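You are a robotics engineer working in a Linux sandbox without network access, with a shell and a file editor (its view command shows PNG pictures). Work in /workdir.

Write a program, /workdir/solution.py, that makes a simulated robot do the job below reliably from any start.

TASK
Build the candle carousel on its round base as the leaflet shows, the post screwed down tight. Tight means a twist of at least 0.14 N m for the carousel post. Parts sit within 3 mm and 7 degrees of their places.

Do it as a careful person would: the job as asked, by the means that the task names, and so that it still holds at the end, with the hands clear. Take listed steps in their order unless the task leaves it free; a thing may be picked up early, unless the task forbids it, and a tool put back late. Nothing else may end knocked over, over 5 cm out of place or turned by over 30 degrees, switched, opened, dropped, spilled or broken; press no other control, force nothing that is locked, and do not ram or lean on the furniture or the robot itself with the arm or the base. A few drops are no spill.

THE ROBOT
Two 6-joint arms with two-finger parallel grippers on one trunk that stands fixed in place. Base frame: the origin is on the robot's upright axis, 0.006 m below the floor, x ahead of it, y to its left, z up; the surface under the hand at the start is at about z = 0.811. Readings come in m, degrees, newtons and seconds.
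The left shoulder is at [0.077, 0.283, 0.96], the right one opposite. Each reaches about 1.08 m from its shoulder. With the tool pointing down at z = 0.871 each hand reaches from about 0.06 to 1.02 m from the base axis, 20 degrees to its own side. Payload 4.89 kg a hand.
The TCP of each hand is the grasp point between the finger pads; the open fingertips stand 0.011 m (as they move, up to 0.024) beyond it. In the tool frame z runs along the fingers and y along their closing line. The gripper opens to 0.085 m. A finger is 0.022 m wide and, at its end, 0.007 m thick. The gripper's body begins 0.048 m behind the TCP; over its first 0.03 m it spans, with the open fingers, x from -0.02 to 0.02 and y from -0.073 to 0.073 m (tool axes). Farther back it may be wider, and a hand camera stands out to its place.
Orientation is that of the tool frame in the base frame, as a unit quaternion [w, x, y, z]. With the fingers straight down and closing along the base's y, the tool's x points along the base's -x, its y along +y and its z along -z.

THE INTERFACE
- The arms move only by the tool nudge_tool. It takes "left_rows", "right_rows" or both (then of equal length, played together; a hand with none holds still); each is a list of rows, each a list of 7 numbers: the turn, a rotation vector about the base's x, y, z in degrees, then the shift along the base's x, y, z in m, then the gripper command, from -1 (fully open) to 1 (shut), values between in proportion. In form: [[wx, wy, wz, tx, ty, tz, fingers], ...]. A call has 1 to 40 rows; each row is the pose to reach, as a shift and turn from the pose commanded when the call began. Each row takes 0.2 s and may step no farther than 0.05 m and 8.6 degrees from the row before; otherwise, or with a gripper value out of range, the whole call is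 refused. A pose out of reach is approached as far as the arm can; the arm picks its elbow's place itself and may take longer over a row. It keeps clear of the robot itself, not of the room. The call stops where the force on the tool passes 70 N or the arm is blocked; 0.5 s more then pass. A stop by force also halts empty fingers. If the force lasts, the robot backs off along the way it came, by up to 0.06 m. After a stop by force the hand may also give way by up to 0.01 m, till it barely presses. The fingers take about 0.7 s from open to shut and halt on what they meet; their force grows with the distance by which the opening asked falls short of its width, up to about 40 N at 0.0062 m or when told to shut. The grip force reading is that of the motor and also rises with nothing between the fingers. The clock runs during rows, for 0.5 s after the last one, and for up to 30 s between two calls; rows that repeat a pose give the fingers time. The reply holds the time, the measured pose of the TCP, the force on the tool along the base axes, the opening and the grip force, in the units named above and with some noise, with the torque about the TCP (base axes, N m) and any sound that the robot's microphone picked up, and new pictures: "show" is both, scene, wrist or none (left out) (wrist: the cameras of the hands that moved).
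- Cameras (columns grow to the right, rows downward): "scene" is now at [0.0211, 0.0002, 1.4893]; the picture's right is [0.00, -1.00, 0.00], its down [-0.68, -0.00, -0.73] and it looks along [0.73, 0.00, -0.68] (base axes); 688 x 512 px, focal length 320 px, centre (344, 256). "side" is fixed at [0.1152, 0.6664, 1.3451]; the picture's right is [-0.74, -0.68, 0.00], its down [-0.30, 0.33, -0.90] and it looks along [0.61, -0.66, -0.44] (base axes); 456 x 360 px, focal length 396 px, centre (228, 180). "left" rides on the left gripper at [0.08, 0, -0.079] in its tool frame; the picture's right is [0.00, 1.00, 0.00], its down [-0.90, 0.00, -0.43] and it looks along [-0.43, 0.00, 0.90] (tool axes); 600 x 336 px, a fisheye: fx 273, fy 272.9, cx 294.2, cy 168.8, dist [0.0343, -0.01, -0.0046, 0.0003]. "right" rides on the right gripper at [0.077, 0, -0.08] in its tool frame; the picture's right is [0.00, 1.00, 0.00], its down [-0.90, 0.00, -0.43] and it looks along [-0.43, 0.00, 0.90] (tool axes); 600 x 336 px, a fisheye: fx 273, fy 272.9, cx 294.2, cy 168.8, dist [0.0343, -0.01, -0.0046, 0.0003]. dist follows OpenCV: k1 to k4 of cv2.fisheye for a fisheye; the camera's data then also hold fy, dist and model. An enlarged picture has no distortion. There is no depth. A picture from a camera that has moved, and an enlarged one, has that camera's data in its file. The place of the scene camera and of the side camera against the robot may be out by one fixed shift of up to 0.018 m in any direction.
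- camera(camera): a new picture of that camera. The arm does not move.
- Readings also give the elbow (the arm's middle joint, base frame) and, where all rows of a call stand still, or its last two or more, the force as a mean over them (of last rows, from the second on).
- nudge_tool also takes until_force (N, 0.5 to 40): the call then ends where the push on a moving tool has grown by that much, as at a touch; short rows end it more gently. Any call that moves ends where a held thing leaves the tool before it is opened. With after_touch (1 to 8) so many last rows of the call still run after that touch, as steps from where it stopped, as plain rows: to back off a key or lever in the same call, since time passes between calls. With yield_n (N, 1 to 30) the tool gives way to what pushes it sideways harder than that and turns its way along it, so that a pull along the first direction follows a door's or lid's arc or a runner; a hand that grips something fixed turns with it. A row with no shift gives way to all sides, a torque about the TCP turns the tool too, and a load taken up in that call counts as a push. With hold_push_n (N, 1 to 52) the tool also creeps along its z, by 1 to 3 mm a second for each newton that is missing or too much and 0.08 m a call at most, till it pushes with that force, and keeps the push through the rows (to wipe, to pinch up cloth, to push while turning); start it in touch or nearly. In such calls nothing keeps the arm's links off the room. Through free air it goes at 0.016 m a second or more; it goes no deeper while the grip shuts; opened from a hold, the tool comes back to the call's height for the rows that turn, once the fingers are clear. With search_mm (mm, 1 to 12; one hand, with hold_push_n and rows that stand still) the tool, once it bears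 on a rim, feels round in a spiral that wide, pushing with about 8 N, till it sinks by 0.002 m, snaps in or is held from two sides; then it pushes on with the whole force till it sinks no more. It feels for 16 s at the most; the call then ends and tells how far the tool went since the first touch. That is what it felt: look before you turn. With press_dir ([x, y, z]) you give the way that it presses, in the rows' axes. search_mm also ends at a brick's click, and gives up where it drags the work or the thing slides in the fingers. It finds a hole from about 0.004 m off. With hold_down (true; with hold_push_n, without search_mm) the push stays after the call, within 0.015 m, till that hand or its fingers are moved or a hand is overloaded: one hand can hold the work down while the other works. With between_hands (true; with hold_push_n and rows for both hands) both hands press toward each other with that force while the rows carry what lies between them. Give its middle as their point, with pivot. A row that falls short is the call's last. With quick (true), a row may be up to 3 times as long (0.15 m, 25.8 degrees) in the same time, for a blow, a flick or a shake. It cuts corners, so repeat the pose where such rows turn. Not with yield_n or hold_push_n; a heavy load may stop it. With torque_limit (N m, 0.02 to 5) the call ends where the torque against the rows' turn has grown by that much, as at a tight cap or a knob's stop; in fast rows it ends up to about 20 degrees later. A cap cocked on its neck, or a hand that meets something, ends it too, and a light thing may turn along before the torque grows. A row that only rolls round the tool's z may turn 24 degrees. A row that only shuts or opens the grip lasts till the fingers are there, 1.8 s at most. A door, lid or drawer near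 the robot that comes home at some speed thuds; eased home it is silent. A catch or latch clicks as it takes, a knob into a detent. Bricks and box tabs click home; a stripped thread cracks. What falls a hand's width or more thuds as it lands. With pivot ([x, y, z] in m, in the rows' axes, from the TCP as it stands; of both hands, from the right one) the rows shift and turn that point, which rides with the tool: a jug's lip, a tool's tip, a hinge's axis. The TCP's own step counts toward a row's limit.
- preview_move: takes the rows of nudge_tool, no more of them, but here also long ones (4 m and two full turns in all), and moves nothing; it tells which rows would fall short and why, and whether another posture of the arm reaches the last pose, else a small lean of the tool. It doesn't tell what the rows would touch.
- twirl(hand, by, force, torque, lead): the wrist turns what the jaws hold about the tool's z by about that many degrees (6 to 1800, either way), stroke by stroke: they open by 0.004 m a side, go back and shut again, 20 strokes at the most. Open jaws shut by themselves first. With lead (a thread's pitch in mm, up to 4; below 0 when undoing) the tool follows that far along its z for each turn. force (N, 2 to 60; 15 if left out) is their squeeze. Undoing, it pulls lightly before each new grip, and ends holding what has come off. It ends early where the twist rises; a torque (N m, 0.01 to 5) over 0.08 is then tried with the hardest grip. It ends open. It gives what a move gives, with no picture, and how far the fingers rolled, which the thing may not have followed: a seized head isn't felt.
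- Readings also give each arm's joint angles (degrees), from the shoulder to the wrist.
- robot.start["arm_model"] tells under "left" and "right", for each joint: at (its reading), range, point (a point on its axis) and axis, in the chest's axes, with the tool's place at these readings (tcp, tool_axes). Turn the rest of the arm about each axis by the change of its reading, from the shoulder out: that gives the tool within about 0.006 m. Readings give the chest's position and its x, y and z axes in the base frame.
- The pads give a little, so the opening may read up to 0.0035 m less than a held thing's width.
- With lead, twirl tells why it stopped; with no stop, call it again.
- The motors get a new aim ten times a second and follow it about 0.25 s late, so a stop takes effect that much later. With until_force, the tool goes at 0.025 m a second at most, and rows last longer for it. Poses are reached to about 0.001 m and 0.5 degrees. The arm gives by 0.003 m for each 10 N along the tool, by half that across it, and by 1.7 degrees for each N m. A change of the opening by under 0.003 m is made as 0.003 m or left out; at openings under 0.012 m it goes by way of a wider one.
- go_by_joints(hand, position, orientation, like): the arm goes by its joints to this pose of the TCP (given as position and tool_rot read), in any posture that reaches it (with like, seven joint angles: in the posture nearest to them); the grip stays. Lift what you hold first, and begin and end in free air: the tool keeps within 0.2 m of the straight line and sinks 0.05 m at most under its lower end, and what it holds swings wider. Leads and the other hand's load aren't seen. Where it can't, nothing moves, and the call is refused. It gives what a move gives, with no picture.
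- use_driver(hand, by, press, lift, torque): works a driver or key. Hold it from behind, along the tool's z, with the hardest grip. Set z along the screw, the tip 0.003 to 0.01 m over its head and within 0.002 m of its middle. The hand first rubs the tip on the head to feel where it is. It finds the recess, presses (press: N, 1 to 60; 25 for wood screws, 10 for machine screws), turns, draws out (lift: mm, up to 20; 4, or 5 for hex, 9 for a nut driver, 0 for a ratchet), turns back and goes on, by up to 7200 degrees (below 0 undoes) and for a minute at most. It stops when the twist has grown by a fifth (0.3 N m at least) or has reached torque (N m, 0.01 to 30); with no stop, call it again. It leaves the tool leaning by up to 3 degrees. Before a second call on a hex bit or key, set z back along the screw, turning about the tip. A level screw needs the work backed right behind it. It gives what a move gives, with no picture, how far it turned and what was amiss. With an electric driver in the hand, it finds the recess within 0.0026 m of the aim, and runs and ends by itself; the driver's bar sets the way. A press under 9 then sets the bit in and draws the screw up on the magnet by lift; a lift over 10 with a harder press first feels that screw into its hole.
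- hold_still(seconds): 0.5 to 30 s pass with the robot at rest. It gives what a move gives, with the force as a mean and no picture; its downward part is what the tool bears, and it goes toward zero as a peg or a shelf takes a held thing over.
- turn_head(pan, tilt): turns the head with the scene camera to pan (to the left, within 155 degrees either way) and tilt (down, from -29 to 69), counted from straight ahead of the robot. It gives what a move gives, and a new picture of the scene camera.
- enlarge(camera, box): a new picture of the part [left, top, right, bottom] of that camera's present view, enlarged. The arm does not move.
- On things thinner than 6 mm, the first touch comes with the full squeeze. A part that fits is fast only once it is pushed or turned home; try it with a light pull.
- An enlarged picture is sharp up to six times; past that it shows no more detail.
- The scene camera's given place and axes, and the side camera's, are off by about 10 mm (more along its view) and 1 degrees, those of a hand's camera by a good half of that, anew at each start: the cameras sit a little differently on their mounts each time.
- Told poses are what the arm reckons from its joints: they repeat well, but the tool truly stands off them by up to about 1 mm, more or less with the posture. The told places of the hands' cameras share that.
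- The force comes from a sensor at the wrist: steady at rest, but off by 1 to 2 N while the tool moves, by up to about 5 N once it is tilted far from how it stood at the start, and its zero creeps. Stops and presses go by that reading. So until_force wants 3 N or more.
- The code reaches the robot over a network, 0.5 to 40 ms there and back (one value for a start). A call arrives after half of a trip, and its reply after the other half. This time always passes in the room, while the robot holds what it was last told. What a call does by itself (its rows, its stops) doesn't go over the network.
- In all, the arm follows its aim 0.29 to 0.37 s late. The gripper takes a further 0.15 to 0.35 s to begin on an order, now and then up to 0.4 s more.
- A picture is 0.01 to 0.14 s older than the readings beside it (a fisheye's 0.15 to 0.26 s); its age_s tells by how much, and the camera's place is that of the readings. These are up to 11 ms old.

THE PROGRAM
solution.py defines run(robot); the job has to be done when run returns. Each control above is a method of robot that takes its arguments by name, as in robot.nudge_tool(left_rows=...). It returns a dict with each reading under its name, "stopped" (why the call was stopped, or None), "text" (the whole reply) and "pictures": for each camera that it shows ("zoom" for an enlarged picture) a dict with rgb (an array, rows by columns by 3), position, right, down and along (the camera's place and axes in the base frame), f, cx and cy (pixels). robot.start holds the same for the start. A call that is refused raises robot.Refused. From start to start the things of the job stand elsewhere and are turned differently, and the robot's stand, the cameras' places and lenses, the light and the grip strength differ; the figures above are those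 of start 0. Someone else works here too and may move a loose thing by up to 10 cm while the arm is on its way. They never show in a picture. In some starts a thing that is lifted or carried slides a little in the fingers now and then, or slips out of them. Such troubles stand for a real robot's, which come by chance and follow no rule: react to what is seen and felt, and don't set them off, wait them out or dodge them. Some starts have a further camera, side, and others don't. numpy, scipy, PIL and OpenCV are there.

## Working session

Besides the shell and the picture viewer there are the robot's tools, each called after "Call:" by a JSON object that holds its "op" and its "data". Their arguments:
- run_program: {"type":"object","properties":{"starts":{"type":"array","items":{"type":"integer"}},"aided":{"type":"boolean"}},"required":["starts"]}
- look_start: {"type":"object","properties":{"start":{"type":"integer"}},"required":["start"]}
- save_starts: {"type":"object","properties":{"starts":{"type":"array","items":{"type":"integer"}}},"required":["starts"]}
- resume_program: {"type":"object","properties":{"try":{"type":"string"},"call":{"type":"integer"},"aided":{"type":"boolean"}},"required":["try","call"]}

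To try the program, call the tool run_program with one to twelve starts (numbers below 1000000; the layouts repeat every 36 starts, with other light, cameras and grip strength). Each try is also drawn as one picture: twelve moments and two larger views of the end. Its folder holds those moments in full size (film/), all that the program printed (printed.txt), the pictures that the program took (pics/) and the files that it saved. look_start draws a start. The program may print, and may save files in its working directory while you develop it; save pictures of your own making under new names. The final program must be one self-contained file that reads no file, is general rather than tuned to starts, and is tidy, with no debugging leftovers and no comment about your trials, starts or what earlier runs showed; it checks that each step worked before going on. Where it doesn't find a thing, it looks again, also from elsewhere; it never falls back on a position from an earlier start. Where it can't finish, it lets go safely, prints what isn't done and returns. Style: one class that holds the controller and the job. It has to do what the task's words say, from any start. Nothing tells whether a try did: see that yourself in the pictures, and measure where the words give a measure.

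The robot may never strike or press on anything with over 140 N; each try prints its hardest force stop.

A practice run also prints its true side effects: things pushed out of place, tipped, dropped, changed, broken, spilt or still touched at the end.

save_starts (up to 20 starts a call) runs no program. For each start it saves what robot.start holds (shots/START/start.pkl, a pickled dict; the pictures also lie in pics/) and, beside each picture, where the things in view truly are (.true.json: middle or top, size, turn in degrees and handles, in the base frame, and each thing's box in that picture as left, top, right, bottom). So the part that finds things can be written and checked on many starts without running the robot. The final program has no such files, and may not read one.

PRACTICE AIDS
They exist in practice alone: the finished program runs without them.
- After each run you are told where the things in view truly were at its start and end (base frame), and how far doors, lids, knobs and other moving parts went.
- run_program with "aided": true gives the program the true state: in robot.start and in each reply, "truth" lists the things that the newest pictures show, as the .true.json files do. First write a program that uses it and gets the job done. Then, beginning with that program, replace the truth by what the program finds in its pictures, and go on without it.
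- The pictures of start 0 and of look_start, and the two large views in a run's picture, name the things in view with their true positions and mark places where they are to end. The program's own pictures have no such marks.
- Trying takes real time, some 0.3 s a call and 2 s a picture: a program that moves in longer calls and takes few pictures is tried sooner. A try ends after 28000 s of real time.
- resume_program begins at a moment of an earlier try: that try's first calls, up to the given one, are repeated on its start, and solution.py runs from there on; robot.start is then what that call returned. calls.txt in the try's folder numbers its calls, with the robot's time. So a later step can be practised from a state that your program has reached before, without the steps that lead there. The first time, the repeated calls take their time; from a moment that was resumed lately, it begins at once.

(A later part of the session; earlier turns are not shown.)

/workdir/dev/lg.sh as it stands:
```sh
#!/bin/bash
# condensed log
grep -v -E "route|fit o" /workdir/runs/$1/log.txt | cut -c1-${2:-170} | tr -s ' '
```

```bash
cd /workdir && cat mk.sh && wc -l src/*.py && dev/lg.sh 039_start70 | head -150
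```

```text
#!/bin/bash
# mk.sh final | mk.sh MAXT [snapshot] [extra file]
cd /workdir
if [ "$1" = final ]; then cat src/a_geom.py src/b_vision.py src/c_job.py > solution.py
else cat src/a_geom.py src/b_vision.py src/c_job.py dev/hooks.py $3 > solution.py; echo "MAXT = ${1:-0}" >> solution.py
[ -n "$2" ] && echo "RESUME = '/workdir/runs/$2'" >> solution.py; fi
python -c "import solution" && rm -rf __pycache__
  436 src/a_geom.py
  260 src/b_vision.py
  918 src/c_job.py
 1614 total
 0.0 c0 STEP 0 find the parts 124M 110M 54M [-0.01 0.01 0. ] [ 0.02 -0.01 0. ] [0. 0.02 0. ]
 7.9 c6 STOCK ()
 7.9 c20 STOCK done cpu 8.5 {} [('leaflet', '[ 795.7 -177.7 792.7] t[0. 0.] y-4', 0.84), ('record player', '[635.6 532.7 792.7] t[0. 0.] y-6', 0.7), ('phone', '[ 777.8
 39.1 c30 handeye [5.59 4.23 6.79] [0.09 0.22 0.71] res 0.30 [659.2 -18.1 801.6] t[-0.1 0.1] y86
 60.1 c40 handeye [-2.73 -2.08 0.22] [ 0.56 -0.33 0.4 ] res 0.16 [659. -17.9 800.9] t[-0. 0.] y86
 64.3 c43 STOCK ['post']
 64.3 c57 STOCK done cpu 8.6 {} [('leaflet', '[ 771.8 -184.7 800.9] t[0. 0.] y-4', 0.83), ('record player', '[620.2 528.7 800.9] t[0. 0.] y-4', 0.7), ('phone', '[ 748. 
 64.3 c57 STEP 1 fit post 1 of 1 205M 193M 133M
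 64.3 c57 PLAN post left cost 0.79 take [848. 344. 980.] lean 20@176 cam@176 cpu 0.2
 89.8 c64 clasp left w 6.1 of 6.0 28.5 [0.2, 0.0, 0.2]
 101.1 c69 COMPARE post held off [ 0.9 -0.4 27.8] t[-0.1 0.3] y-105 inhand change [-0.6 1.5 1. ] t[-0.2 -0.2] y-0
 105.8 c74 COMPARE post held off [0.1 0. 9.7] t[-0. -0.1] y-105 inhand change [-0.2 -0.2 -0.4] t[-0.1 -0. ] y-0
 118.4 c83 LOWER post bears at -0.2 [-0. 0.5 -0.2] t[-0. -0.] y-105 [-0.2, 0.0, -0.2] True
 118.4 c85 COMPARE post held off [-0.1 -0.2 -0.4] t[-0.1 -0.1] y-105 inhand change [ 0.3 -0.1 0.1] t[ 0.1 -0.1] y0
 123.4 c89 COMPARE post FREE off [-0.1 -0.1 -0.6] t[-0.1 -0. ] y-105 inhand change [-0.4 -0.1 0.2] t[-0.1 0. ] y-0
 123.4 c89 STEP 2 screw the post down 205M 191M 131M
 133.7 c95 clasp left w 6.1 of 6.0 28.4 [0.3, -0.6, 0.6]
 201.3 c97 twirl 940.0 6 [ 659. -19. 1002.] lean 1@-150 cam@34
 205.4 c100 STEP 3 tighten the post 205M 191M 131M
 244.1 c120 clasp left w 27.7 of 27.8 29.9 [0.9, -0.3, 0.4]
 263.6 c131 TWIST [-0.01 0. -0.01 -0.01 -0.02 0.02 0.03 0.03 -0.01 0.08] [0.3, 0.1, -0.4]
 271.7 c136 clasp left w 28.1 of 27.8 29.3 [1.8, 1.1, 0.3]
 290.2 c147 TWIST [0.09 0.03 0.14 0.1 0.21 0.24 0.24 0.28 0.18 0.22] [-0.4, 0.1, -0.3]
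 298.2 c152 clasp left w 27.7 of 27.8 29.8 [1.4, 0.9, 0.5]
 301.0 c154 TWIST [0.4] [-0.7, -0.8, 0.1]
 310.9 c159 clasp left w 27.7 of 27.8 29.7 [2.3, 0.7, 0.2]
 316.0 c162 TWIST [0.29 0.4 ] [-0.3, 0.0, -0.2]
 322.3 c165 STEP 4 fit platform 1 of 1 205M 191M 131M
 322.3 c165 PLAN platform right cost 1.91 take [ 616. -359. 834.] lean 38@142 cam@142 cpu 0.5
 340.3 c173 clasp right w 16.7 of 18.0 29.9 [-1.5, 1.1, -1.4]
 355.2 c180 COMPARE platform held off [ 1.1 2.9 173.8] t[-0.2 -0. ] y-2 inhand change [ 0.4 0.3 -0.1] t[-0. -0.3] y-0
 362.5 c187 COMPARE platform held off [ 0. -0.3 157.9] t[0.4 0.1] y-2 inhand change [ 0.2 -0.3 -0.3] t[0. 0.1] y-0
 388.5 c199 LOWER platform bears at -0.5 [-0.1 -0.2 -0.5] t[0.3 0.2] y-2 [-0.1, -0.9, -2.1] True
 392.3 c203 COMPARE platform FREE off [-0.6 -0.3 -0. ] t[0.1 0.1] y-2 inhand change [-0.3 -0. 0.1] t[-0.2 -0.1] y0
 392.3 c203 STEP 5 fit tree 1 of 3 205M 192M 132M
 392.3 c203 PLAN tree left cost 1.71 take [755. 376. 831.] lean 30@178 cam@177 cpu 1.9
 415.1 c212 clasp left w 27.0 of 26.8 29.5 [0.3, 0.2, -0.6]
 426.7 c218 COMPARE tree held off [ 0.9 -0.7 31.4] t[1.1 0.6] y-161 inhand change [-0.6 0.3 0.9] t[-1. -0.2] y0
 431.8 c224 COMPARE tree held off [ 0.2 0.2 12.5] t[-0.2 -0.2] y-161 inhand change [-0.1 0.4 0. ] t[-0.1 0.2] y-0
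 445.1 c233 LOWER tree bears at -0.1 [ 0.3 0. -0.1] t[-0.2 -0.2] y-161 [0.1, -0.9, 2.0] True
 445.1 c235 COMPARE tree held off [-0.2 -0. 0.3] t[-3. -0.6] y-161 inhand change [-0.1 0.1 -0.5] t[-0.1 0.1] y-0
 449.3 c239 COMPARE tree FREE off [-0.2 0.1 -0.3] t[-0.1 0. ] y-161 inhand change [ 0.3 -0.5 0.5] t[-0.1 -0.2] y0
 449.3 c239 STEP 6 fit tree 2 of 3 205M 192M 132M
 449.3 c239 PLAN tree left cost 1.64 take [821. 209. 832.] lean 30@170 cam@171 cpu 1.4
 465.6 c246 clasp left w 27.0 of 26.8 29.4 [0.6, -0.3, -0.1]
 479.0 c252 COMPARE tree held off [-0.2 -0.1 29.1] t[-0.1 -0.6] y-79 inhand change [ 0.1 -0.1 -0.6] t[ 0.5 -0.2] y0
 484.2 c258 COMPARE tree held off [-0.3 -0.1 13.3] t[0.1 0.2] y-79 inhand change [ 0.6 -0.2 -0.1] t[-0.1 0.1] y0
 497.6 c267 LOWER tree bears at -0.2 [-0.1 0.2 -0.2] t[-0.4 0.1] y-79 [0.1, -0.4, 0.4] True
 497.6 c269 COMPARE tree held off [ 0.1 -0.1 -0.2] t[-0.1 -0.5] y-79 inhand change [-0.4 0.1 -0. ] t[ 0. -0.1] y0
 502.2 c273 COMPARE tree FREE off [-0.2 -0.1 -0.3] t[-0.2 -0.1] y-79 inhand change [ 0.4 -0.3 0.4] t[0.2 0.4] y-0
 502.2 c273 STEP 7 fit tree 3 of 3 205M 192M 132M
 502.2 c273 PLAN tree left cost 11.52 take [817. 132. 833.] lean 18@169 cam@169 cpu 1.2
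 521.0 c281 clasp left w 27.0 of 26.8 30.1 [-0.3, -0.5, 0.7]
 522.8 c282 TROUBLE Trouble: the tree cannot be seated as it is held.
 537.0 c287 STOCK ['tree']
 540.6 c293 STOCK done cpu 0.6 {} [('leaflet', '[ 771.8 -184.7 800.9] t[0. 0.] y-4', 0.83), ('record player', '[620.2 528.7 800.9] t[0. 0.] y-4', 0.7), ('phone', '[ 748.
 540.6 c293 STEP 7 fit tree 3 of 3 205M 180M 120M
 540.6 c293 PLAN tree right cost 2.36 take [779. 222. 831.] lean 43@169 cam@169 cpu 1.1
 557.3 c300 clasp right w 27.0 of 26.8 29.7 [-1.1, -0.7, -1.8]
 576.1 c307 COMPARE tree held off [-0.2 -0.2 28.7] t[0.5 0.2] y37 inhand change [ 0. -0.2 -0.9] t[ 0.8 -0. ] y0
 581.4 c313 COMPARE tree held off [ 0.3 0.9 13.4] t[0.2 0.4] y37 inhand change [ 0.4 -0.1 -0.4] t[0.1 0. ] y-0
 595.0 c322 LOWER tree bears at -0.5 [ 0.4 0.1 -0.5] t[-0.1 -0.2] y37 [2.7, -2.0, -0.5] True
 595.0 c324 COMPARE tree held off [ 0.1 0.1 -0.1] t[0. 0.3] y37 inhand change [-0.1 0.3 0.3] t[-0.3 0.1] y0
 599.7 c328 COMPARE tree FREE off [ 0. 0.1 -0.1] t[-0.2 0.2] y37 inhand change [-0.2 0. 0. ] t[0.4 0.2] y-0
 599.7 c328 STEP 8 fit sleeve 1 of 1 205M 192M 132M
 599.7 c328 PLAN sleeve left cost 1.20 take [886. 138. 907.] lean 40@176 cam@176 cpu 0.3
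 614.9 c335 clasp left w 16.7 of 16.9 29.3 [0.4, 0.3, -0.2]
 625.5 c341 COMPARE sleeve held off [ 1.4 2.5 154.2] t[-0.2 -0.3] y-100 inhand change [-0.5 -0.1 0.1] t[ 0.2 -0.1] y0
 631.7 c348 COMPARE sleeve held off [ 0.8 -0.6 133.9] t[0.2 0.3] y-100 inhand change [-0.6 -0.2 0.5] t[-0.5 0.2] y0
 651.1 c356 LOWER sleeve bears at -1.1 [ 0.1 0.3 -1.1] t[0.1 0. ] y-100 [0.4, 0.2, 1.3] True
 655.0 c360 COMPARE sleeve FREE off [-0.4 -0.6 -0.3] t[0.2 0.2] y-100 inhand change [ 0.9 -0.7 -0.1] t[-0.4 0.1] y0
 655.0 c360 STEP 9 fit candle 1 of 4 205M 192M 132M
 655.0 c360 PLAN candle left cost 1.57 take [894. 185. 879.] lean 28@-166 cam@-166 cpu 1.7
 669.6 c367 clasp left w 15.6 of 15.8 30.0 [-0.3, -0.1, -0.4]
 687.5 c374 COMPARE candle held off [ 1.2 -0.4 38.3] t[0.4 0.3] y149 inhand change [-0.6 0.2 1.3] t[-0.2 -0.3] y-0
 692.9 c380 COMPARE candle held off [ 1.7 -0.5 19.4] t[-1.2 -0.2] y149 inhand change [-1.5 -0.7 -0.1] t[0.9 0.8] y-0
 698.4 c386 COMPARE candle held off [ 0.1 -0.3 19.8] t[0. 0.1] y149 inhand change [0.2 0.1 0.6] t[-0.1 -0.1] y-0
 712.2 c396 LOWER candle bears at 0.1 [-0.1 0.5 0.1] t[ 0.2 -0.3] y148 [0.6, -0.7, 3.4] True
 716.0 c400 COMPARE candle FREE off [ 0.8 -0. -0.4] t[-0.2 0.1] y148 inhand change [-1.3 0. -0.5] t[ 0.5 -0.1] y-0
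 716.0 c400 STEP 10 fit candle 2 of 4 205M 192M 132M
 716.0 c400 PLAN candle left cost 1.47 take [896. 235. 880.] lean 28@-163 cam@-163 cpu 1.0
 731.6 c407 clasp left w 15.6 of 15.8 29.9 [-0.4, 0.0, 0.1]
 748.8 c413 COMPARE candle held off [-1.2 0.8 38.3] t[0.5 0.9] y-72 inhand change [-1.1 -0.6 1.6] t[-0.7 0.6] y-0
 754.3 c419 COMPARE candle held off [-0.2 -0.6 19.4] t[0. 0.] y-72 inhand change [-0.1 -0. -0. ] t[ 0.2 -0.1] y0
 769.0 c430 LOWER candle bears at 0.7 [-0.4 0.5 0.7] t[ 0.2 -0.3] y-72 [0.0, 0.3, -0.1] True
 772.8 c434 COMPARE candle FREE off [-0.3 0.4 -0.4] t[0.1 0.2] y-72 inhand change [ 0.2 0.2 -1.3] t[-0.5 0.1] y-0
 772.8 c434 STEP 11 fit candle 3 of 4 205M 192M 132M
 772.8 c434 PLAN candle left cost 1.36 take [903. 285. 880.] lean 15@-161 cam@-161 cpu 0.8
 786.8 c440 clasp left w 16.0 of 15.8 29.9 [-0.5, -0.6, -0.8]
 800.2 c446 COMPARE candle held off [ 1.4 -0.5 38. ] t[0.4 1.8] y-119 inhand change [-0.5 0.7 1.1] t[-1.5 -0.3] y0
 805.6 c452 COMPARE candle held off [ 0.7 0.8 18.6] t[-0.2 -0.5] y-119 inhand change [ 0.2 -0.2 -0.4] t[0.4 0.3] y-0
 810.4 c458 COMPARE candle held off [ 1.1 0.2 19.6] t[-0.4 -0. ] y-119 inhand change [-0.3 0.3 0.2] t[-0.1 -0.1] y-0
 815.2 c464 COMPARE candle held off [ 0.1 0.4 19.6] t[-0.4 -0.5] y-119 inhand change [ 0.2 -0.1 -0. ] t[ 0.1 -0. ] y0
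 830.3 c475 LOWER candle bears at -0.0 [ 0.4 0.4 -0. ] t[0. 0.1] y-119 [-0.1, -0.4, 1.0] True
 834.1 c479 COMPARE candle FREE off [ 0.3 0.2 -0.7] t[-0.1 -0.1] y-119 inhand change [ 0.1 -0.1 -0.7] t[ 0.2 -0.1] y0
 834.1 c479 STEP 12 fit candle 4 of 4 205M 192M 132M
 834.1 c479 PLAN candle left cost 1.62 take [908. 336. 879.] lean 15@-174 cam@-174 cpu 0.6
 846.2 c485 clasp left w 15.6 of 15.8 29.7 [-0.5, -0.2, -0.4]
 861.5 c491 COMPARE candle held off [-0.6 -0.5 38.1] t[-2.1 0.2] y-9 inhand change [-0. 0.2 1.7] t[-2.1 -0.2] y0
 867.0 c497 COMPARE candle held off [-0.8 0. 19.7] t[ 0.6 -0.1] y-9 inhand change [-0.3 -0.1 -0.6] t[0.5 0.1] y-0
 881.8 c508 LOWER candle bears at 0.0 [-0.2 0.4 0. ] t[-0. 0.1] y-9 [-0.7, -0.8, -0.5] True
 885.7 c512 COMPARE candle FREE off [-0.5 0.4 -0.7] t[ 0.4 -0. ] y-9 inhand change [-0.1 -0.1 -0.6] t[ 0.3 -0. ] y0
 885.7 c512 STEP 13 fit fan wheel 1 of 1 205M 192M 132M
 885.7 c512 PLAN fan wheel right cost 0.32 take [ 640. -210. 847.] lean 0@47 cam@-178 cpu 0.3
 903.3 c520 clasp right w 17.5 of 17.8 29.9 [0.1, 0.5, 0.2]
 916.2 c526 COMPARE fan wheel held off [ 0.3 0.4 34.6] t[-0.3 -0.5] y-10 inhand change [-0.3 0. 0.6] t[-0.2 -0.3] y-0
 924.1 c532 COMPARE fan wheel held off [ 3. -3.2 20. ] t[ 0.4 -0.6] y-10 inhand change [ 0.2 -0.2 -0.4] t[ 0.1 -0.3] y0
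 939.5 c538 COMPARE fan wheel held off [-2.6 3.2 18.9] t[-0.3 0.3] y-10 inhand change [-0.1 -0.2 0.1] t[-0.1 0.3] y-0
 947.7 c545 COMPARE fan wheel held off [ 0.2 0.3 18.8] t[-0.1 -0.2] y-9 inhand change [ 0.2 0.2 -0.5] t[ 0.1 -0. ] y-0
 962.9 c554 LOWER fan wheel bears at 0.4 [ 0. -0.3 0.4] t[ 0.4 -0.1] y-9 [0.1, 0.0, 0.6] True
 966.7 c558 COMPARE fan wheel FREE off [-0.1 0.6 -1.1] t[-0. 0.] y-9 inhand change [-0.4 -0.1 0.8] t[-0.4 -0.1] y-0
 966.7 c558 STEP 14 check the carousel 205M 192M 132M
 976.1 c562 END real 1155 cpu 119 ['base', 'post', 'platform', 'tree', 'tree', 'tree', 'sleeve', 'candle', 'candle', 'candle', 'candle', 'fan wheel']
```

```bash
cd /workdir && sed -n 1,470p src/c_job.py
```

```text
# ----------------------------------------------------------------------------------------------------- the job

def grips_round(width, floor, ways, spare=13):
    """Grips on a round place, in millimetres and degrees: its width, the height that the fingertips stay above,
    and the ways, best first, as (lean of the tool against the axis, depth of the axis within the pads)."""
    grips = []
    for lean, depth in ways:
        height = floor + depth * np.cos(lean * DEG) + 11 * abs(np.sin(lean * DEG))
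        pose = rise(height * MM) @ tool_frame(0, lean * DEG) @ rise(depth * MM - fingertip(width * MM))
        grips.append(Record(pose=pose, width=width * MM, opening=(width + spare) * MM))
    return grips


def slim_side_grips(width, floor):
    """Grips across a slim part near its top; and near its foot, by which it can only be taken somewhere better."""
    ways = [(-65, 2.2), (-55, 0.3), (55, 0.3), (65, 2.2), (-75, 3.8), (-86, 5.5), (86, 5.5)]
    return grips_round(width, floor, ways, spare=9) + grips_round(width, 6, [(-115, 2.2), (115, 2.2)], spare=9)


def assembly_step(carrier, seats, entry, grips, side_grips=()):
    """What carries a part, its seats on that, and how far above a seat it first meets it, in millimetres.
    The side grips are for a part that has fallen over."""
    return Record(carrier=carrier, seats=[frame(np.multiply(seat, MM)) for seat in seats], entry=entry * MM,
                  grips=[*grips, *side_grips], handiest=[*grips[:1], *side_grips[:1]])


ROD_GRIPS = grips_round(6, 152, [(0, 18), (20, 14)], spare=24)
FOOT_GRIPS = grips_round(27.8, 4, [(40, 11), (47, 11)])
CUP_FORKS = grips_round(23.3, 2.5, [(15, 9), (28, 8)])
STOUT_SIDE_WAYS = [(-55, 5), (-45, 4), (55, 5), (-68, 6), (66, 6), (-82, 7), (-100, 7), (100, 7), (-125, 6), (125, 6),
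                   (140, 7)]
LEAFLET = {
    'post': assembly_step('base', on_axis(27), 7, ROD_GRIPS, grips_round(27.8, 2, STOUT_SIDE_WAYS, spare=9)),
    'platform': assembly_step('base', on_axis(54), 155, grips_round(18, 7.5, [(38, 11), (45, 11), (-45, 11)])),
    'tree': assembly_step('platform', PEGS, 10,
                          grips_round(26.8, 5, [(18, 9), (30, 9), (5, 11), (45, 9), (-40, 9), (-20, 9)]),
                          grips_round(26.8, 5, STOUT_SIDE_WAYS, spare=9)),
    'sleeve': assembly_step('base', on_axis(76), 133, grips_round(16.9, 74, [(10, 14), (25, 12), (40, 10)]),
                            slim_side_grips(16.9, 60)),
    'candle': assembly_step('base', CUPS, 16.5, grips_round(15.8, 46, [(15, 12), (28, 11), (0, 12), (42, 9)]),
                            slim_side_grips(15.8, 46)),
    'fan wheel': assembly_step('base', on_axis(193), 16, grips_round(17.8, 23.2, [(0, 7), (15, 6), (30, 4)], spare=20)),
}

# How things may rest when they are not upright on the table: (tilt in degrees, height of the origin in millimetres).
LYING = {'tree': [(102, 17.5), (89, 13.4), (75, 10.5)], 'candle': [(90, 7.9)], 'sleeve': [(90, 8.45)],
         'post': [(90, 13.9), (94, 15.7)], 'platform': [(15, 13), (32, 26), (5, 24)], 'fan wheel': [(8, 10), (20, 26)]}
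FURNITURE = ('leaflet', 'record player', 'phone')
SEARCH_STEP = {'base': 4, 'fan wheel': 3, 'platform': 3.5, 'tree': 2, 'candle': 2, 'sleeve': 2, 'post': 2}
TABLE_HEIGHT, TABLE_NEAR, TABLE_FAR = 0.81, np.array([0.40, -0.62]), np.array([1.04, 0.72])
LOOKOUTS = (('scene', 0.0), ('left', 0.12), ('left', 0.42), ('right', -0.12), ('right', -0.42))
AROUND = np.arange(0, 360, 15) * DEG
STAND_OFF = 0.08
SHORT_ENTRY = 0.012  # below this, touch alone cannot tell a seated part from one that rests on its peg
LIKELY, SURE, CERTAIN = 0.42, 0.56, 0.64  # shares of a thing's outline that a picture bears out
THREAD_PITCH_MM, THREAD_TURNS = 1.0, 3
STROKE, MOST_STROKES, TWIST_ENOUGH, TWIST_LIMIT = 60 * DEG, 24, 0.15, 0.32
MOST_SETBACKS_IN_A_ROW, MOST_SETBACKS = 7, 25


class Trouble(Exception):
    """A step did not work out."""


class CarouselBuilder:
    def __init__(self, robot):
        self.robot, self.readings, self.lenses = robot, robot.start, robot.start['pictures']
        self.mount = {hand: inverse(self.tool(hand)) @ told_pose(self.lenses[hand]) for hand in HANDS}
        self.correction = {camera: np.eye(4) for camera in (*HANDS, 'scene')}
        self.cast = {camera: colour_cast(self.lenses[camera]) for camera in self.correction}
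        self.opening = dict.fromkeys(HANDS, FULL_OPENING)
        self.load = dict.fromkeys(HANDS)
        self.engaged = set()
        self.done = 0
        self.table, self.post_sunk = TABLE_HEIGHT, 0.0
        self.furniture, self.loose, self.built = [], [], []
        self.plain_spots, self.tried = [], []

    # ------------------------------------------------------------------------------------------ what is known

    def tool(self, hand):
        w, x, y, z = self.readings[f'{hand}_tool_rot']
        return frame(self.readings[f'{hand}_position'], Rotation.from_quat([x, y, z, w]).as_rotvec())

    def width(self, hand):
        return float(np.clip(self.readings[f'{hand}_gripper_width'], 0, FULL_OPENING))

    def eye(self, camera, tool=None):
        if camera == 'scene':
            return told_pose(self.lenses[camera]) @ self.correction[camera]
        return (self.tool(camera) if tool is None else tool) @ self.mount[camera] @ self.correction[camera]

    def arm(self, hand, tool=None):
        tool = self.tool(hand) if tool is None else tool
        return arm_bodies(posture(hand, tool), tool, self.width(hand))

    def carried(self, hand, tool):
        load = self.load[hand]
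        return [moved(load, tool @ load.in_hand)] if load else []

    def parts(self, without=()):
        return [thing for thing in (*self.built, *self.loose) if thing not in without]

    def obstacles(self, without=(), more=()):
        return skin_of([*self.furniture, *self.parts(without), *more])

    def screens(self, without):
        holders = [thing for thing in self.furniture if thing.kind == 'holder']
        return [*self.parts(without), *holders, *self.arm('left'), *self.arm('right')]

    def piece(self, kind):
        return next(thing for thing in self.built if thing.kind == kind)

    def fixed_to(self, kind):
        """The base with its post, or the platform with its trees."""
        return [thing for thing in self.built if thing.kind in (kind, 'post' if kind == 'base' else 'tree')]

    def free_seats(self, kind):
        return [seat for seat in LEAFLET[kind].seats if not any(thing.seat is seat for thing in self.built[1:])]

    def missing(self, kind):
        return len(LEAFLET[kind].seats) - sum(thing.kind == kind for thing in self.parts())

    def count_in(self, part, seat):
        """Makes a measured part a piece of the carousel if it sits on the seat. True if it does."""
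        carrier = self.piece(LEAFLET[part.kind].carrier)
        off = inverse(carrier.pose @ seat) @ part.pose
        if length(off[:2, 3]) > 3 * MM or abs(off[2, 3]) > 2.5 * MM or length(off[:2, 2]) > 6 * DEG:
            return False
        part.carrier, part.seat, part.turn = carrier, seat, bearing(off[:3, 0])
        self.loose = others(self.loose, part)
        self.built.append(part)
        return True

    def follow(self, measured):
        """Brings the other pieces of the carousel along with one that was just measured."""
        if measured.kind != 'base':
            seat = measured.carrier.pose @ measured.seat
            self.built[0].pose = frame(measured.pose[:3, 3] - seat[:3, 3]) @ self.built[0].pose
            measured.turn = bearing((inverse(seat) @ measured.pose)[:3, 0])
        for thing in self.built[1:]:
            if thing is not measured:
                sunk = self.post_sunk * (thing.kind == 'post')
                thing.pose = thing.carrier.pose @ thing.seat @ frame(-sunk * UP, thing.turn * UP)

    # ------------------------------------------------------------------------------------------------- moving

    def call(self, control, **arguments):
        try:
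            reply = getattr(self.robot, control)(**arguments)
        except self.robot.Refused as refusal:
            raise Trouble(f'{control} was refused: {refusal}') from refusal
        if 'left_position' in reply:
            self.readings = reply
            for hand, load in self.load.items():
                if load:
                    load.pose = self.tool(hand) @ load.in_hand
        return reply

    def play(self, hand, poses, **guard):
        """Takes the tool through the poses, one to a row. False if it was stopped on the way."""
        while poses:
            start, fingers = self.tool(hand), 1 - 2 * self.opening[hand] / FULL_OPENING
            rows = (np.r_[turn_of(pose @ inverse(start)) / DEG, (pose - start)[:3, 3], fingers] for pose in poses[:40])
            rows = [row.tolist() for row in itertools.takewhile(lambda row: length(row[:3]) < 125, rows)]
            if self.call('nudge_tool', **{f'{hand}_rows': rows}, **guard)['stopped']:
                return False
            poses = poses[len(rows):]
        return True

    def move(self, hand, *goals, step=0.04, turn_step=6.5 * DEG, rest=0, **guard):
        """Takes the tool through the goals in straight lines, and rests there for so many rows."""
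        poses = []
        for start, goal in itertools.pairwise([self.tool(hand), *goals]):
            poses += [*between(hand, start, goal, step, turn_step), goal]
        return self.play(hand, poses[:-1] + poses[-1:] * rest, **guard)

    def settle(self, hand, goal, point):
        """Creeps onto the pose until the point, which rides with the tool, is where the pose has it."""
        for _ in range(4):
            if length(apply(self.tool(hand) @ inverse(goal), point) - point) < 0.25 * MM:
                return
            self.move(hand, goal, step=5 * MM, turn_step=2 * DEG, rest=1)

    def set_fingers(self, hand, opening):
        if opening != self.opening[hand]:
            self.opening[hand] = opening
            self.play(hand, [self.tool(hand)] * 2)

    def gaps(self, hand, tool, cloud, opening, carried=()):
        """The room round fingers and load, round the gripper and round the arm at a pose; None if out of reach."""
        joints = posture(hand, tool)
        if joints is None:
            return None
        things = [*arm_bodies(joints, tool, opening), *carried]
        room = [min(gap_to(thing, cloud, 0.05), (thing.shape.skin @ thing.pose[2, :3]).min() + thing.pose[2, 3]
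                    - self.table) for thing in things]
        return np.array([min(room[:1] + room[7:]), room[1] - 3 * MM, min(room[2:7]) - 12 * MM])

    def room(self, hand, tool, cloud):
        gaps = self.gaps(hand, tool, cloud, self.width(hand), self.carried(hand, tool))
        return -np.inf if gaps is None else gaps.min()

    def routes(self, hand, goal):
        """Ways to the goal, shortest first: straight, or up, across and down, also drawn back toward the shoulder."""
        def raised(tool, height, back):
            lift = self.table + height - lowest(self.arm(hand, tool)[:2] + self.carried(hand, tool))
            return frame(max(lift, 0) * UP + back * heading(bearing(shoulder_of(hand) - tool[:3, 3]))) @ tool

        start = self.tool(hand)
        ways = [[goal]] if length((goal - start)[:2, 3]) < 0.05 else []
        for height, *backs in itertools.product((0.05, 0.1, 0.14, 0.19, 0.25, 0.31), *[(0, 0.07, 0.16)] * 2):
            stops = [start, raised(start, height, backs[0]), raised(goal, height, backs[1]), goal]
            ways.append([b for a, b in itertools.pairwise(stops) if np.abs(b - a).max() > 1e-6] or [goal])
        return sorted(ways, key=lambda way: sum(length((b - a)[:3, 3]) for a, b in itertools.pairwise([start, *way])))

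    def best_route(self, hand, goal):
        """The shortest way with ample room, or else the roomiest; and its room."""
        start, cloud = self.tool(hand), self.obstacles([self.load[hand]], self.arm(OTHER[hand]))
        ample = min(0.028, self.room(hand, start, cloud), self.room(hand, goal, cloud)) - 3 * MM
        best, best_room = None, -np.inf
        for way in self.routes(hand, goal):
            poses = [pose for leg in itertools.pairwise([start, *way]) for pose in between(hand, *leg, 0.02, 8 * DEG)]
            least = np.inf
            for pose in poses[2::3] + poses[1::3] + poses[::3]:
                least = min(least, self.room(hand, pose, cloud))
                if least <= best_room + MM:
                    break
            else:
                best, best_room = way, least
            if best_room > max(ample, 2 * MM):
                break
        return best, best_room

    def clear_way(self, hand, goal):
        """A free way to the goal, for which the other arm may have to make room; None if there is none."""
        way, room = self.best_route(hand, goal)
        if room < 12 * MM and self.make_room(hand, [*(way or ()), goal]):
            way, room = self.best_route(hand, goal)
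        return way if room >= 0 else None

    def travel(self, hand, goal, way=None):
        if np.abs(goal - self.tool(hand)).max() < 0.004:
            return
        way, step = way or self.clear_way(hand, goal), 0.025 if self.load[hand] else 0.04
        if not way:
            raise Trouble(f'the {hand} hand has no free way')
        unhindered = self.move(hand, *way, step=step, rest=2)
        self.check_load(hand)
        if not unhindered or length((goal - self.tool(hand))[:3, 3]) > 5 * MM:
            raise Trouble(f'the {hand} hand did not arrive: {self.readings["stopped"]}')

    def make_room(self, hand, tools):
        """Parks the other arm if it is idle and near this one at any of the poses. True if it did."""
        other = OTHER[hand]
        cloud = skin_of(self.arm(other))
        if other in self.engaged or self.is_parked(other) or min(self.room(hand, t, cloud) for t in tools) > 0.03:
            return False
        way, room = self.best_route(other, self.parking(other))
        return room > 0 and self.move(other, *way)

    @staticmethod
    def parking(hand):
        return frame((0.40, 0.45 * SIDE[hand], 1.2)) @ tool_frame(np.pi, 0)

    def is_parked(self, hand):
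        return length((self.tool(hand) - self.parking(hand))[:3, 3]) < 0.01

    def park(self):
        for hand in HANDS:
            if not self.is_parked(hand):
                self.travel(hand, self.parking(hand))

    # ------------------------------------------------------------------------------------------------ looking

    def pixels(self, camera, points):
        lens, local = self.lenses[camera], apply(inverse(self.eye(camera)), points)
        angle = np.arctan2(np.hypot(local[:, 0], local[:, 1]), local[:, 2])
        radius = angle * (1 + lens['dist'][0] * angle ** 2) if camera in HANDS else np.tan(np.minimum(angle, 1.5))
        return lens['f'] * radius[:, None] * unit(local[:, :2]) + (lens['cx'], lens['cy'])

    def look(self, camera, points, margin):
        """An enlarged view that takes in the points and a margin round them."""
        around = margin * np.vstack([np.eye(3), -np.eye(3)]) @ self.eye(camera)[:3, :3].T
        pixels = self.pixels(camera, (np.reshape(points, (-1, 1, 3)) + around).reshape(-1, 3))
        size = np.array(self.lenses[camera]['rgb'].shape[1::-1])
        low, high = np.clip([pixels.min(0), pixels.max(0)], 0, size)
        half = np.maximum((high - low) / 2, 42)
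        middle = np.clip((low + high) / 2, half, size - half)
        box = [int(round(edge)) for edge in (*(middle - half), *(middle + half))]
        picture = self.call('enlarge', camera=camera, box=box)['pictures']['zoom']
        return make_view(picture, self.correction[camera], self.cast[camera])

    def measure(self, views, things, *freedoms, screens=()):
        """Finds joined things near their guessed pose, within ever wider freedoms. Gives how well, or zero."""
        movers, screens = [*things, *views], [*screens, *self.screens(things)]
        guesses = poses = [mover.pose for mover in movers]
        best = 0.0
        for free in freedoms:
            for mover, guess in zip(movers, guesses):
                mover.pose = guess
            search(views, things, free, screens)
            share = fit(views, things, np.maximum(free / 2, freedom(1, 1, 0.7)), screens)
            quality = share * min(1.0, 0.6 + shows_colour(views, things[0], screens))
            if quality > max(best, LIKELY):
                best, poses = quality, [mover.pose for mover in movers]
            if best > CERTAIN:
                break
        for mover, pose in zip(movers, poses):
            mover.pose = pose
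        return best

    def measure_loose(self, view, part, *freedoms):
        """Measures a loose part. A lying one is tried at each slope it can rest at, a candle also both ways round."""
        poses, results, tilt = [part.pose], [], tilt_of(part)
        if tilt > 60 * DEG:
            freedoms = [freedoms[0] * (1, 1, 1, 1, 0.2, 1), *freedoms[1:]]
            hinge, level = unit(np.cross(part.pose[2, :3], UP)), max(lowest([part]), self.table)
            turns = [(slope * DEG - tilt) * hinge for slope, _ in LYING[part.kind] if abs(slope - tilt / DEG) > 6]
            for turn in turns + [(np.pi, 0, 0)] * (part.kind == 'candle'):
                poses.append(at_level(moved(part, displaced(part, (0, 0, 0), turn)), view.pose[:3, 3], level))
        for pose in poses:
            part.pose = pose
            quality = self.measure([view], [part], *freedoms, screens=holder_of(part))
            results.append(Record(pose=part.pose, quality=quality, support=support(view, part, self.screens([part]))))
        best = max(results, key=lambda result: (result.quality > 0, result.support))
        part.pose = best.pose
        return best.quality

    def viewpoint(self, hand, target, azimuth, lean, distance):
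        tool = tool_frame(azimuth, lean)
        return frame(target - apply(self.eye(hand, tool), distance * UP)) @ tool

    def face(self, hand, target, azimuth, lean, distance):
        """Takes a hand's camera to the free viewpoint that is most like the one asked for (angles in degrees)."""
        cloud = self.obstacles()
        for more, farther, aside in sorted(lattice(steps(40, 10), (0, 0.05, 0.1), steps(120, 20)),
                                           key=lambda change: np.abs(change) @ (1, 150, 0.4)):
            tool = self.viewpoint(hand, target, (azimuth + aside) * DEG, (lean + more) * DEG, distance + farther)
            if self.room(hand, tool, cloud) > 0.035 and (way := self.clear_way(hand, tool)):
                return self.travel(hand, tool, way)
        raise Trouble(f'the {hand} camera has no place to look from')

    def lookouts(self, first):
        """The cameras with their views of the table, one place after another for as long as asked."""
        (near, right), (far, left) = TABLE_NEAR, TABLE_FAR
        for camera, y in itertools.islice(itertools.cycle(LOOKOUTS), first, first + len(LOOKOUTS)):
            if camera in HANDS:
                spot = np.array([(near + far) / 2, y, self.table])
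                self.set_fingers(camera, FULL_OPENING)
                self.face(camera, spot, 180, -10, 0.48)
                yield camera, [self.look(camera, spot, 0.3)]
            else:
                self.park()
                yield camera, [self.look(camera, lattice((near, far), half, (self.table, self.table + 0.05)), 0.0)
                               for half in ((right, y), (y, left))]

    def guesses(self, views, kind, attitudes):
        """Likely poses of a thing on the table, best first, without those that known things account for."""
        step, far = SEARCH_STEP.get(kind, 8) * MM, TABLE_FAR + SHAPES[kind].middle[:2]
        spots = lattice(*(np.arange(a - 0.08, b + 0.08, step) for a, b in zip(TABLE_NEAR, far)), [self.table])
        for base in self.built[:1]:
            spots[np.linalg.norm(spots - base.pose[:3, 3], axis=1) < 0.08, 2] += CUPS[0, 2] * MM
        offered, eye = [], views[0].pose[:3, 3]
        for guess in detect(views, kind, attitudes, spots, step):
            known = [*offered, *self.parts(), *(thing for thing in self.furniture if thing.kind != 'holder')]
            alike = [thing for thing in self.parts() if thing.kind == kind]
            places = apply(guess.pose, np.vstack(list(guess.shape.paint.values())))
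            if (in_sight(places, eye, known) & in_sight(places + 0.1 * unit(places - eye), eye, alike)).mean() > 0.55:
                offered.append(moved(guess, guess.pose))
                yield guess

    def find(self, camera, views, kind, count):
        """Yields things of a kind, standing or lying, each confirmed in a closer picture; so many are expected.
        Doubtful ones come last, and after a vain try only from the hands' cameras."""
        shape = SHAPES[kind]
        turn_step = 1.5 * SEARCH_STEP[kind] * MM / shape.high[0] if shape.any_turn else 12 * MM / shape.high[2]
        turns, floor = np.arange(0, 2 * np.pi, turn_step), rise(RACK_FLOOR * (kind in RACKED))
        standing = [floor @ spin(turn) for turn in turns if turn <= 2 * shape.any_turn * DEG]
        lying = [spin(turn) @ frame(height * MM * UP, (0, tilt * DEG, 0))
                 for tilt, height in LYING.get(kind, ()) for turn in turns]
        upright = [freedom(8, 1, 0, min(shape.any_turn, 10)),
                   freedom(45, 45, 0, 10) if kind == 'base' else freedom(10, 5, 13 * (kind == 'tree'))]
        fallen = [freedom(8, 2, 9, shape.any_turn), freedom(14, 12, 14, shape.any_turn)]
        doubtful = []
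        for attitudes, freedoms in ((standing, upright), (lying, fallen)):
            for guess in itertools.islice(self.guesses(views, kind, attitudes), count + 2):
                guess.view = self.look(camera, skin_of([guess]), 0.02)
                guess.score = self.measure_loose(guess.view, guess, *freedoms)
                if attitudes is lying and lowest([guess]) < self.table:
                    guess.pose = at_level(guess, guess.view.pose[:3, 3], self.table)
                if guess.score > SURE:
                    yield guess
                elif guess.score and (camera in HANDS or not self.tried):
                    doubtful.append(guess)
        yield from sorted(doubtful, key=lambda guess: -guess.score)

    def is_new(self, thing):
        """Whether a thing just found is neither in a known part's place nor in line with one of its own kind."""
        ray = unit(middle_of(thing) - thing.view.pose[:3, 3])
        offsets = [(middle_of(part) - middle_of(thing), part.kind == thing.kind) for part in self.parts()]
        return all(length(np.cross(offset, ray) if alike else offset) > 0.012 for offset, alike in offsets)

    def find_seated(self, camera, kind):
        """Counts in the parts of a kind that turn out to sit in their places."""
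        for seat in self.free_seats(kind):
            part = body(kind, self.piece(LEAFLET[kind].carrier).pose @ seat)
            view = self.look(camera, skin_of([part]), 0.02)
            if self.measure([view], [part], freedom(2, 0, 2, part.shape.any_turn)) > SURE:
                self.count_in(part, seat)

    def find_carousel(self, camera):
        """Measures the base again, which may have been pushed some way. False if the camera does not show it."""
        base, group, poses = self.built[0], self.fixed_to('base'), [thing.pose for thing in self.built]
        if not self.measure([self.look(camera, skin_of([base]), 0.02)], group, freedom(10, 2, 0, 10)) > SURE:
            view = self.look(camera, skin_of([base]), 0.12)
            search([view], group, freedom(120, 0, 0, 45), self.screens(self.built))
            self.follow(base)
            if not self.measure([self.look(camera, skin_of([base]), 0.02)], group, freedom(10, 2, 0, 10)):
                for thing, pose in zip(self.built, poses):
                    thing.pose = pose
                return False
        self.follow(base)
        return True

    def find_base(self, camera, views):
        """True if the camera shows the base. When first found, it tells the height of the table."""
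        if self.built:
            return self.find_carousel(camera)
        for base in self.find(camera, views, 'base', 1):
            self.built, self.table = [base], base.pose[2, 3]
            return True
        return False

    def find_again(self, hand, part):
        """Measures a loose part from close by. If it rests on something, the earlier view helps to place it."""
        view = self.look(hand, skin_of([part]), 0.025)
        turn, tipsy = min(part.shape.any_turn, 8), part.kind == 'tree' or tilt_of(part) > 4 * DEG
        if self.measure_loose(view, part, freedom(7, 2, 5 * tipsy, turn), freedom(16, 7, 12, 2 * turn)) > SURE:
            return True
        guess = part.pose
        search([view, part.view], [part], freedom(30, 25, 30, 2 * turn), self.screens([part]))
        if self.measure([view], [part], freedom(3, 2, 3, turn)):
            return True
        part.pose = guess
        return False

    def take_stock(self, wanted, first_lookout=0):
        """Finds what stands on the table, looking from further places until the wanted kinds are all there."""
        self.loose = [part for part in self.loose if part.kind not in wanted]
        located = False
        for camera, views in self.lookouts(first_lookout):
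            located = located or self.find_base(camera, views)
            if located and len(wanted) == 1:
                self.find_seated(camera, *wanted)
            for kind in ('fan wheel', 'platform', 'candle', 'tree', 'post', 'sleeve'):
                count = max(self.missing(kind), 0)
                for part in itertools.islice(filter(self.is_new, self.find(camera, views, kind, count)), count):
                    self.loose.append(part)
                    self.furniture += holder_of(part)
            if located and all(self.missing(kind) <= 0 for kind in wanted):
                return
        if not located:
            raise Trouble('the base is not to be found')

    def survey(self, wanted):
        """Starts afresh: finds the large things, the parts, and the plain spots of the table between the parts."""
        self.furniture, self.loose = [], []
        view = self.look('scene', lattice(*zip(TABLE_NEAR, TABLE_FAR), (self.table, self.table + 0.2)), 0.1)
        self.find_base('scene', [view])
```

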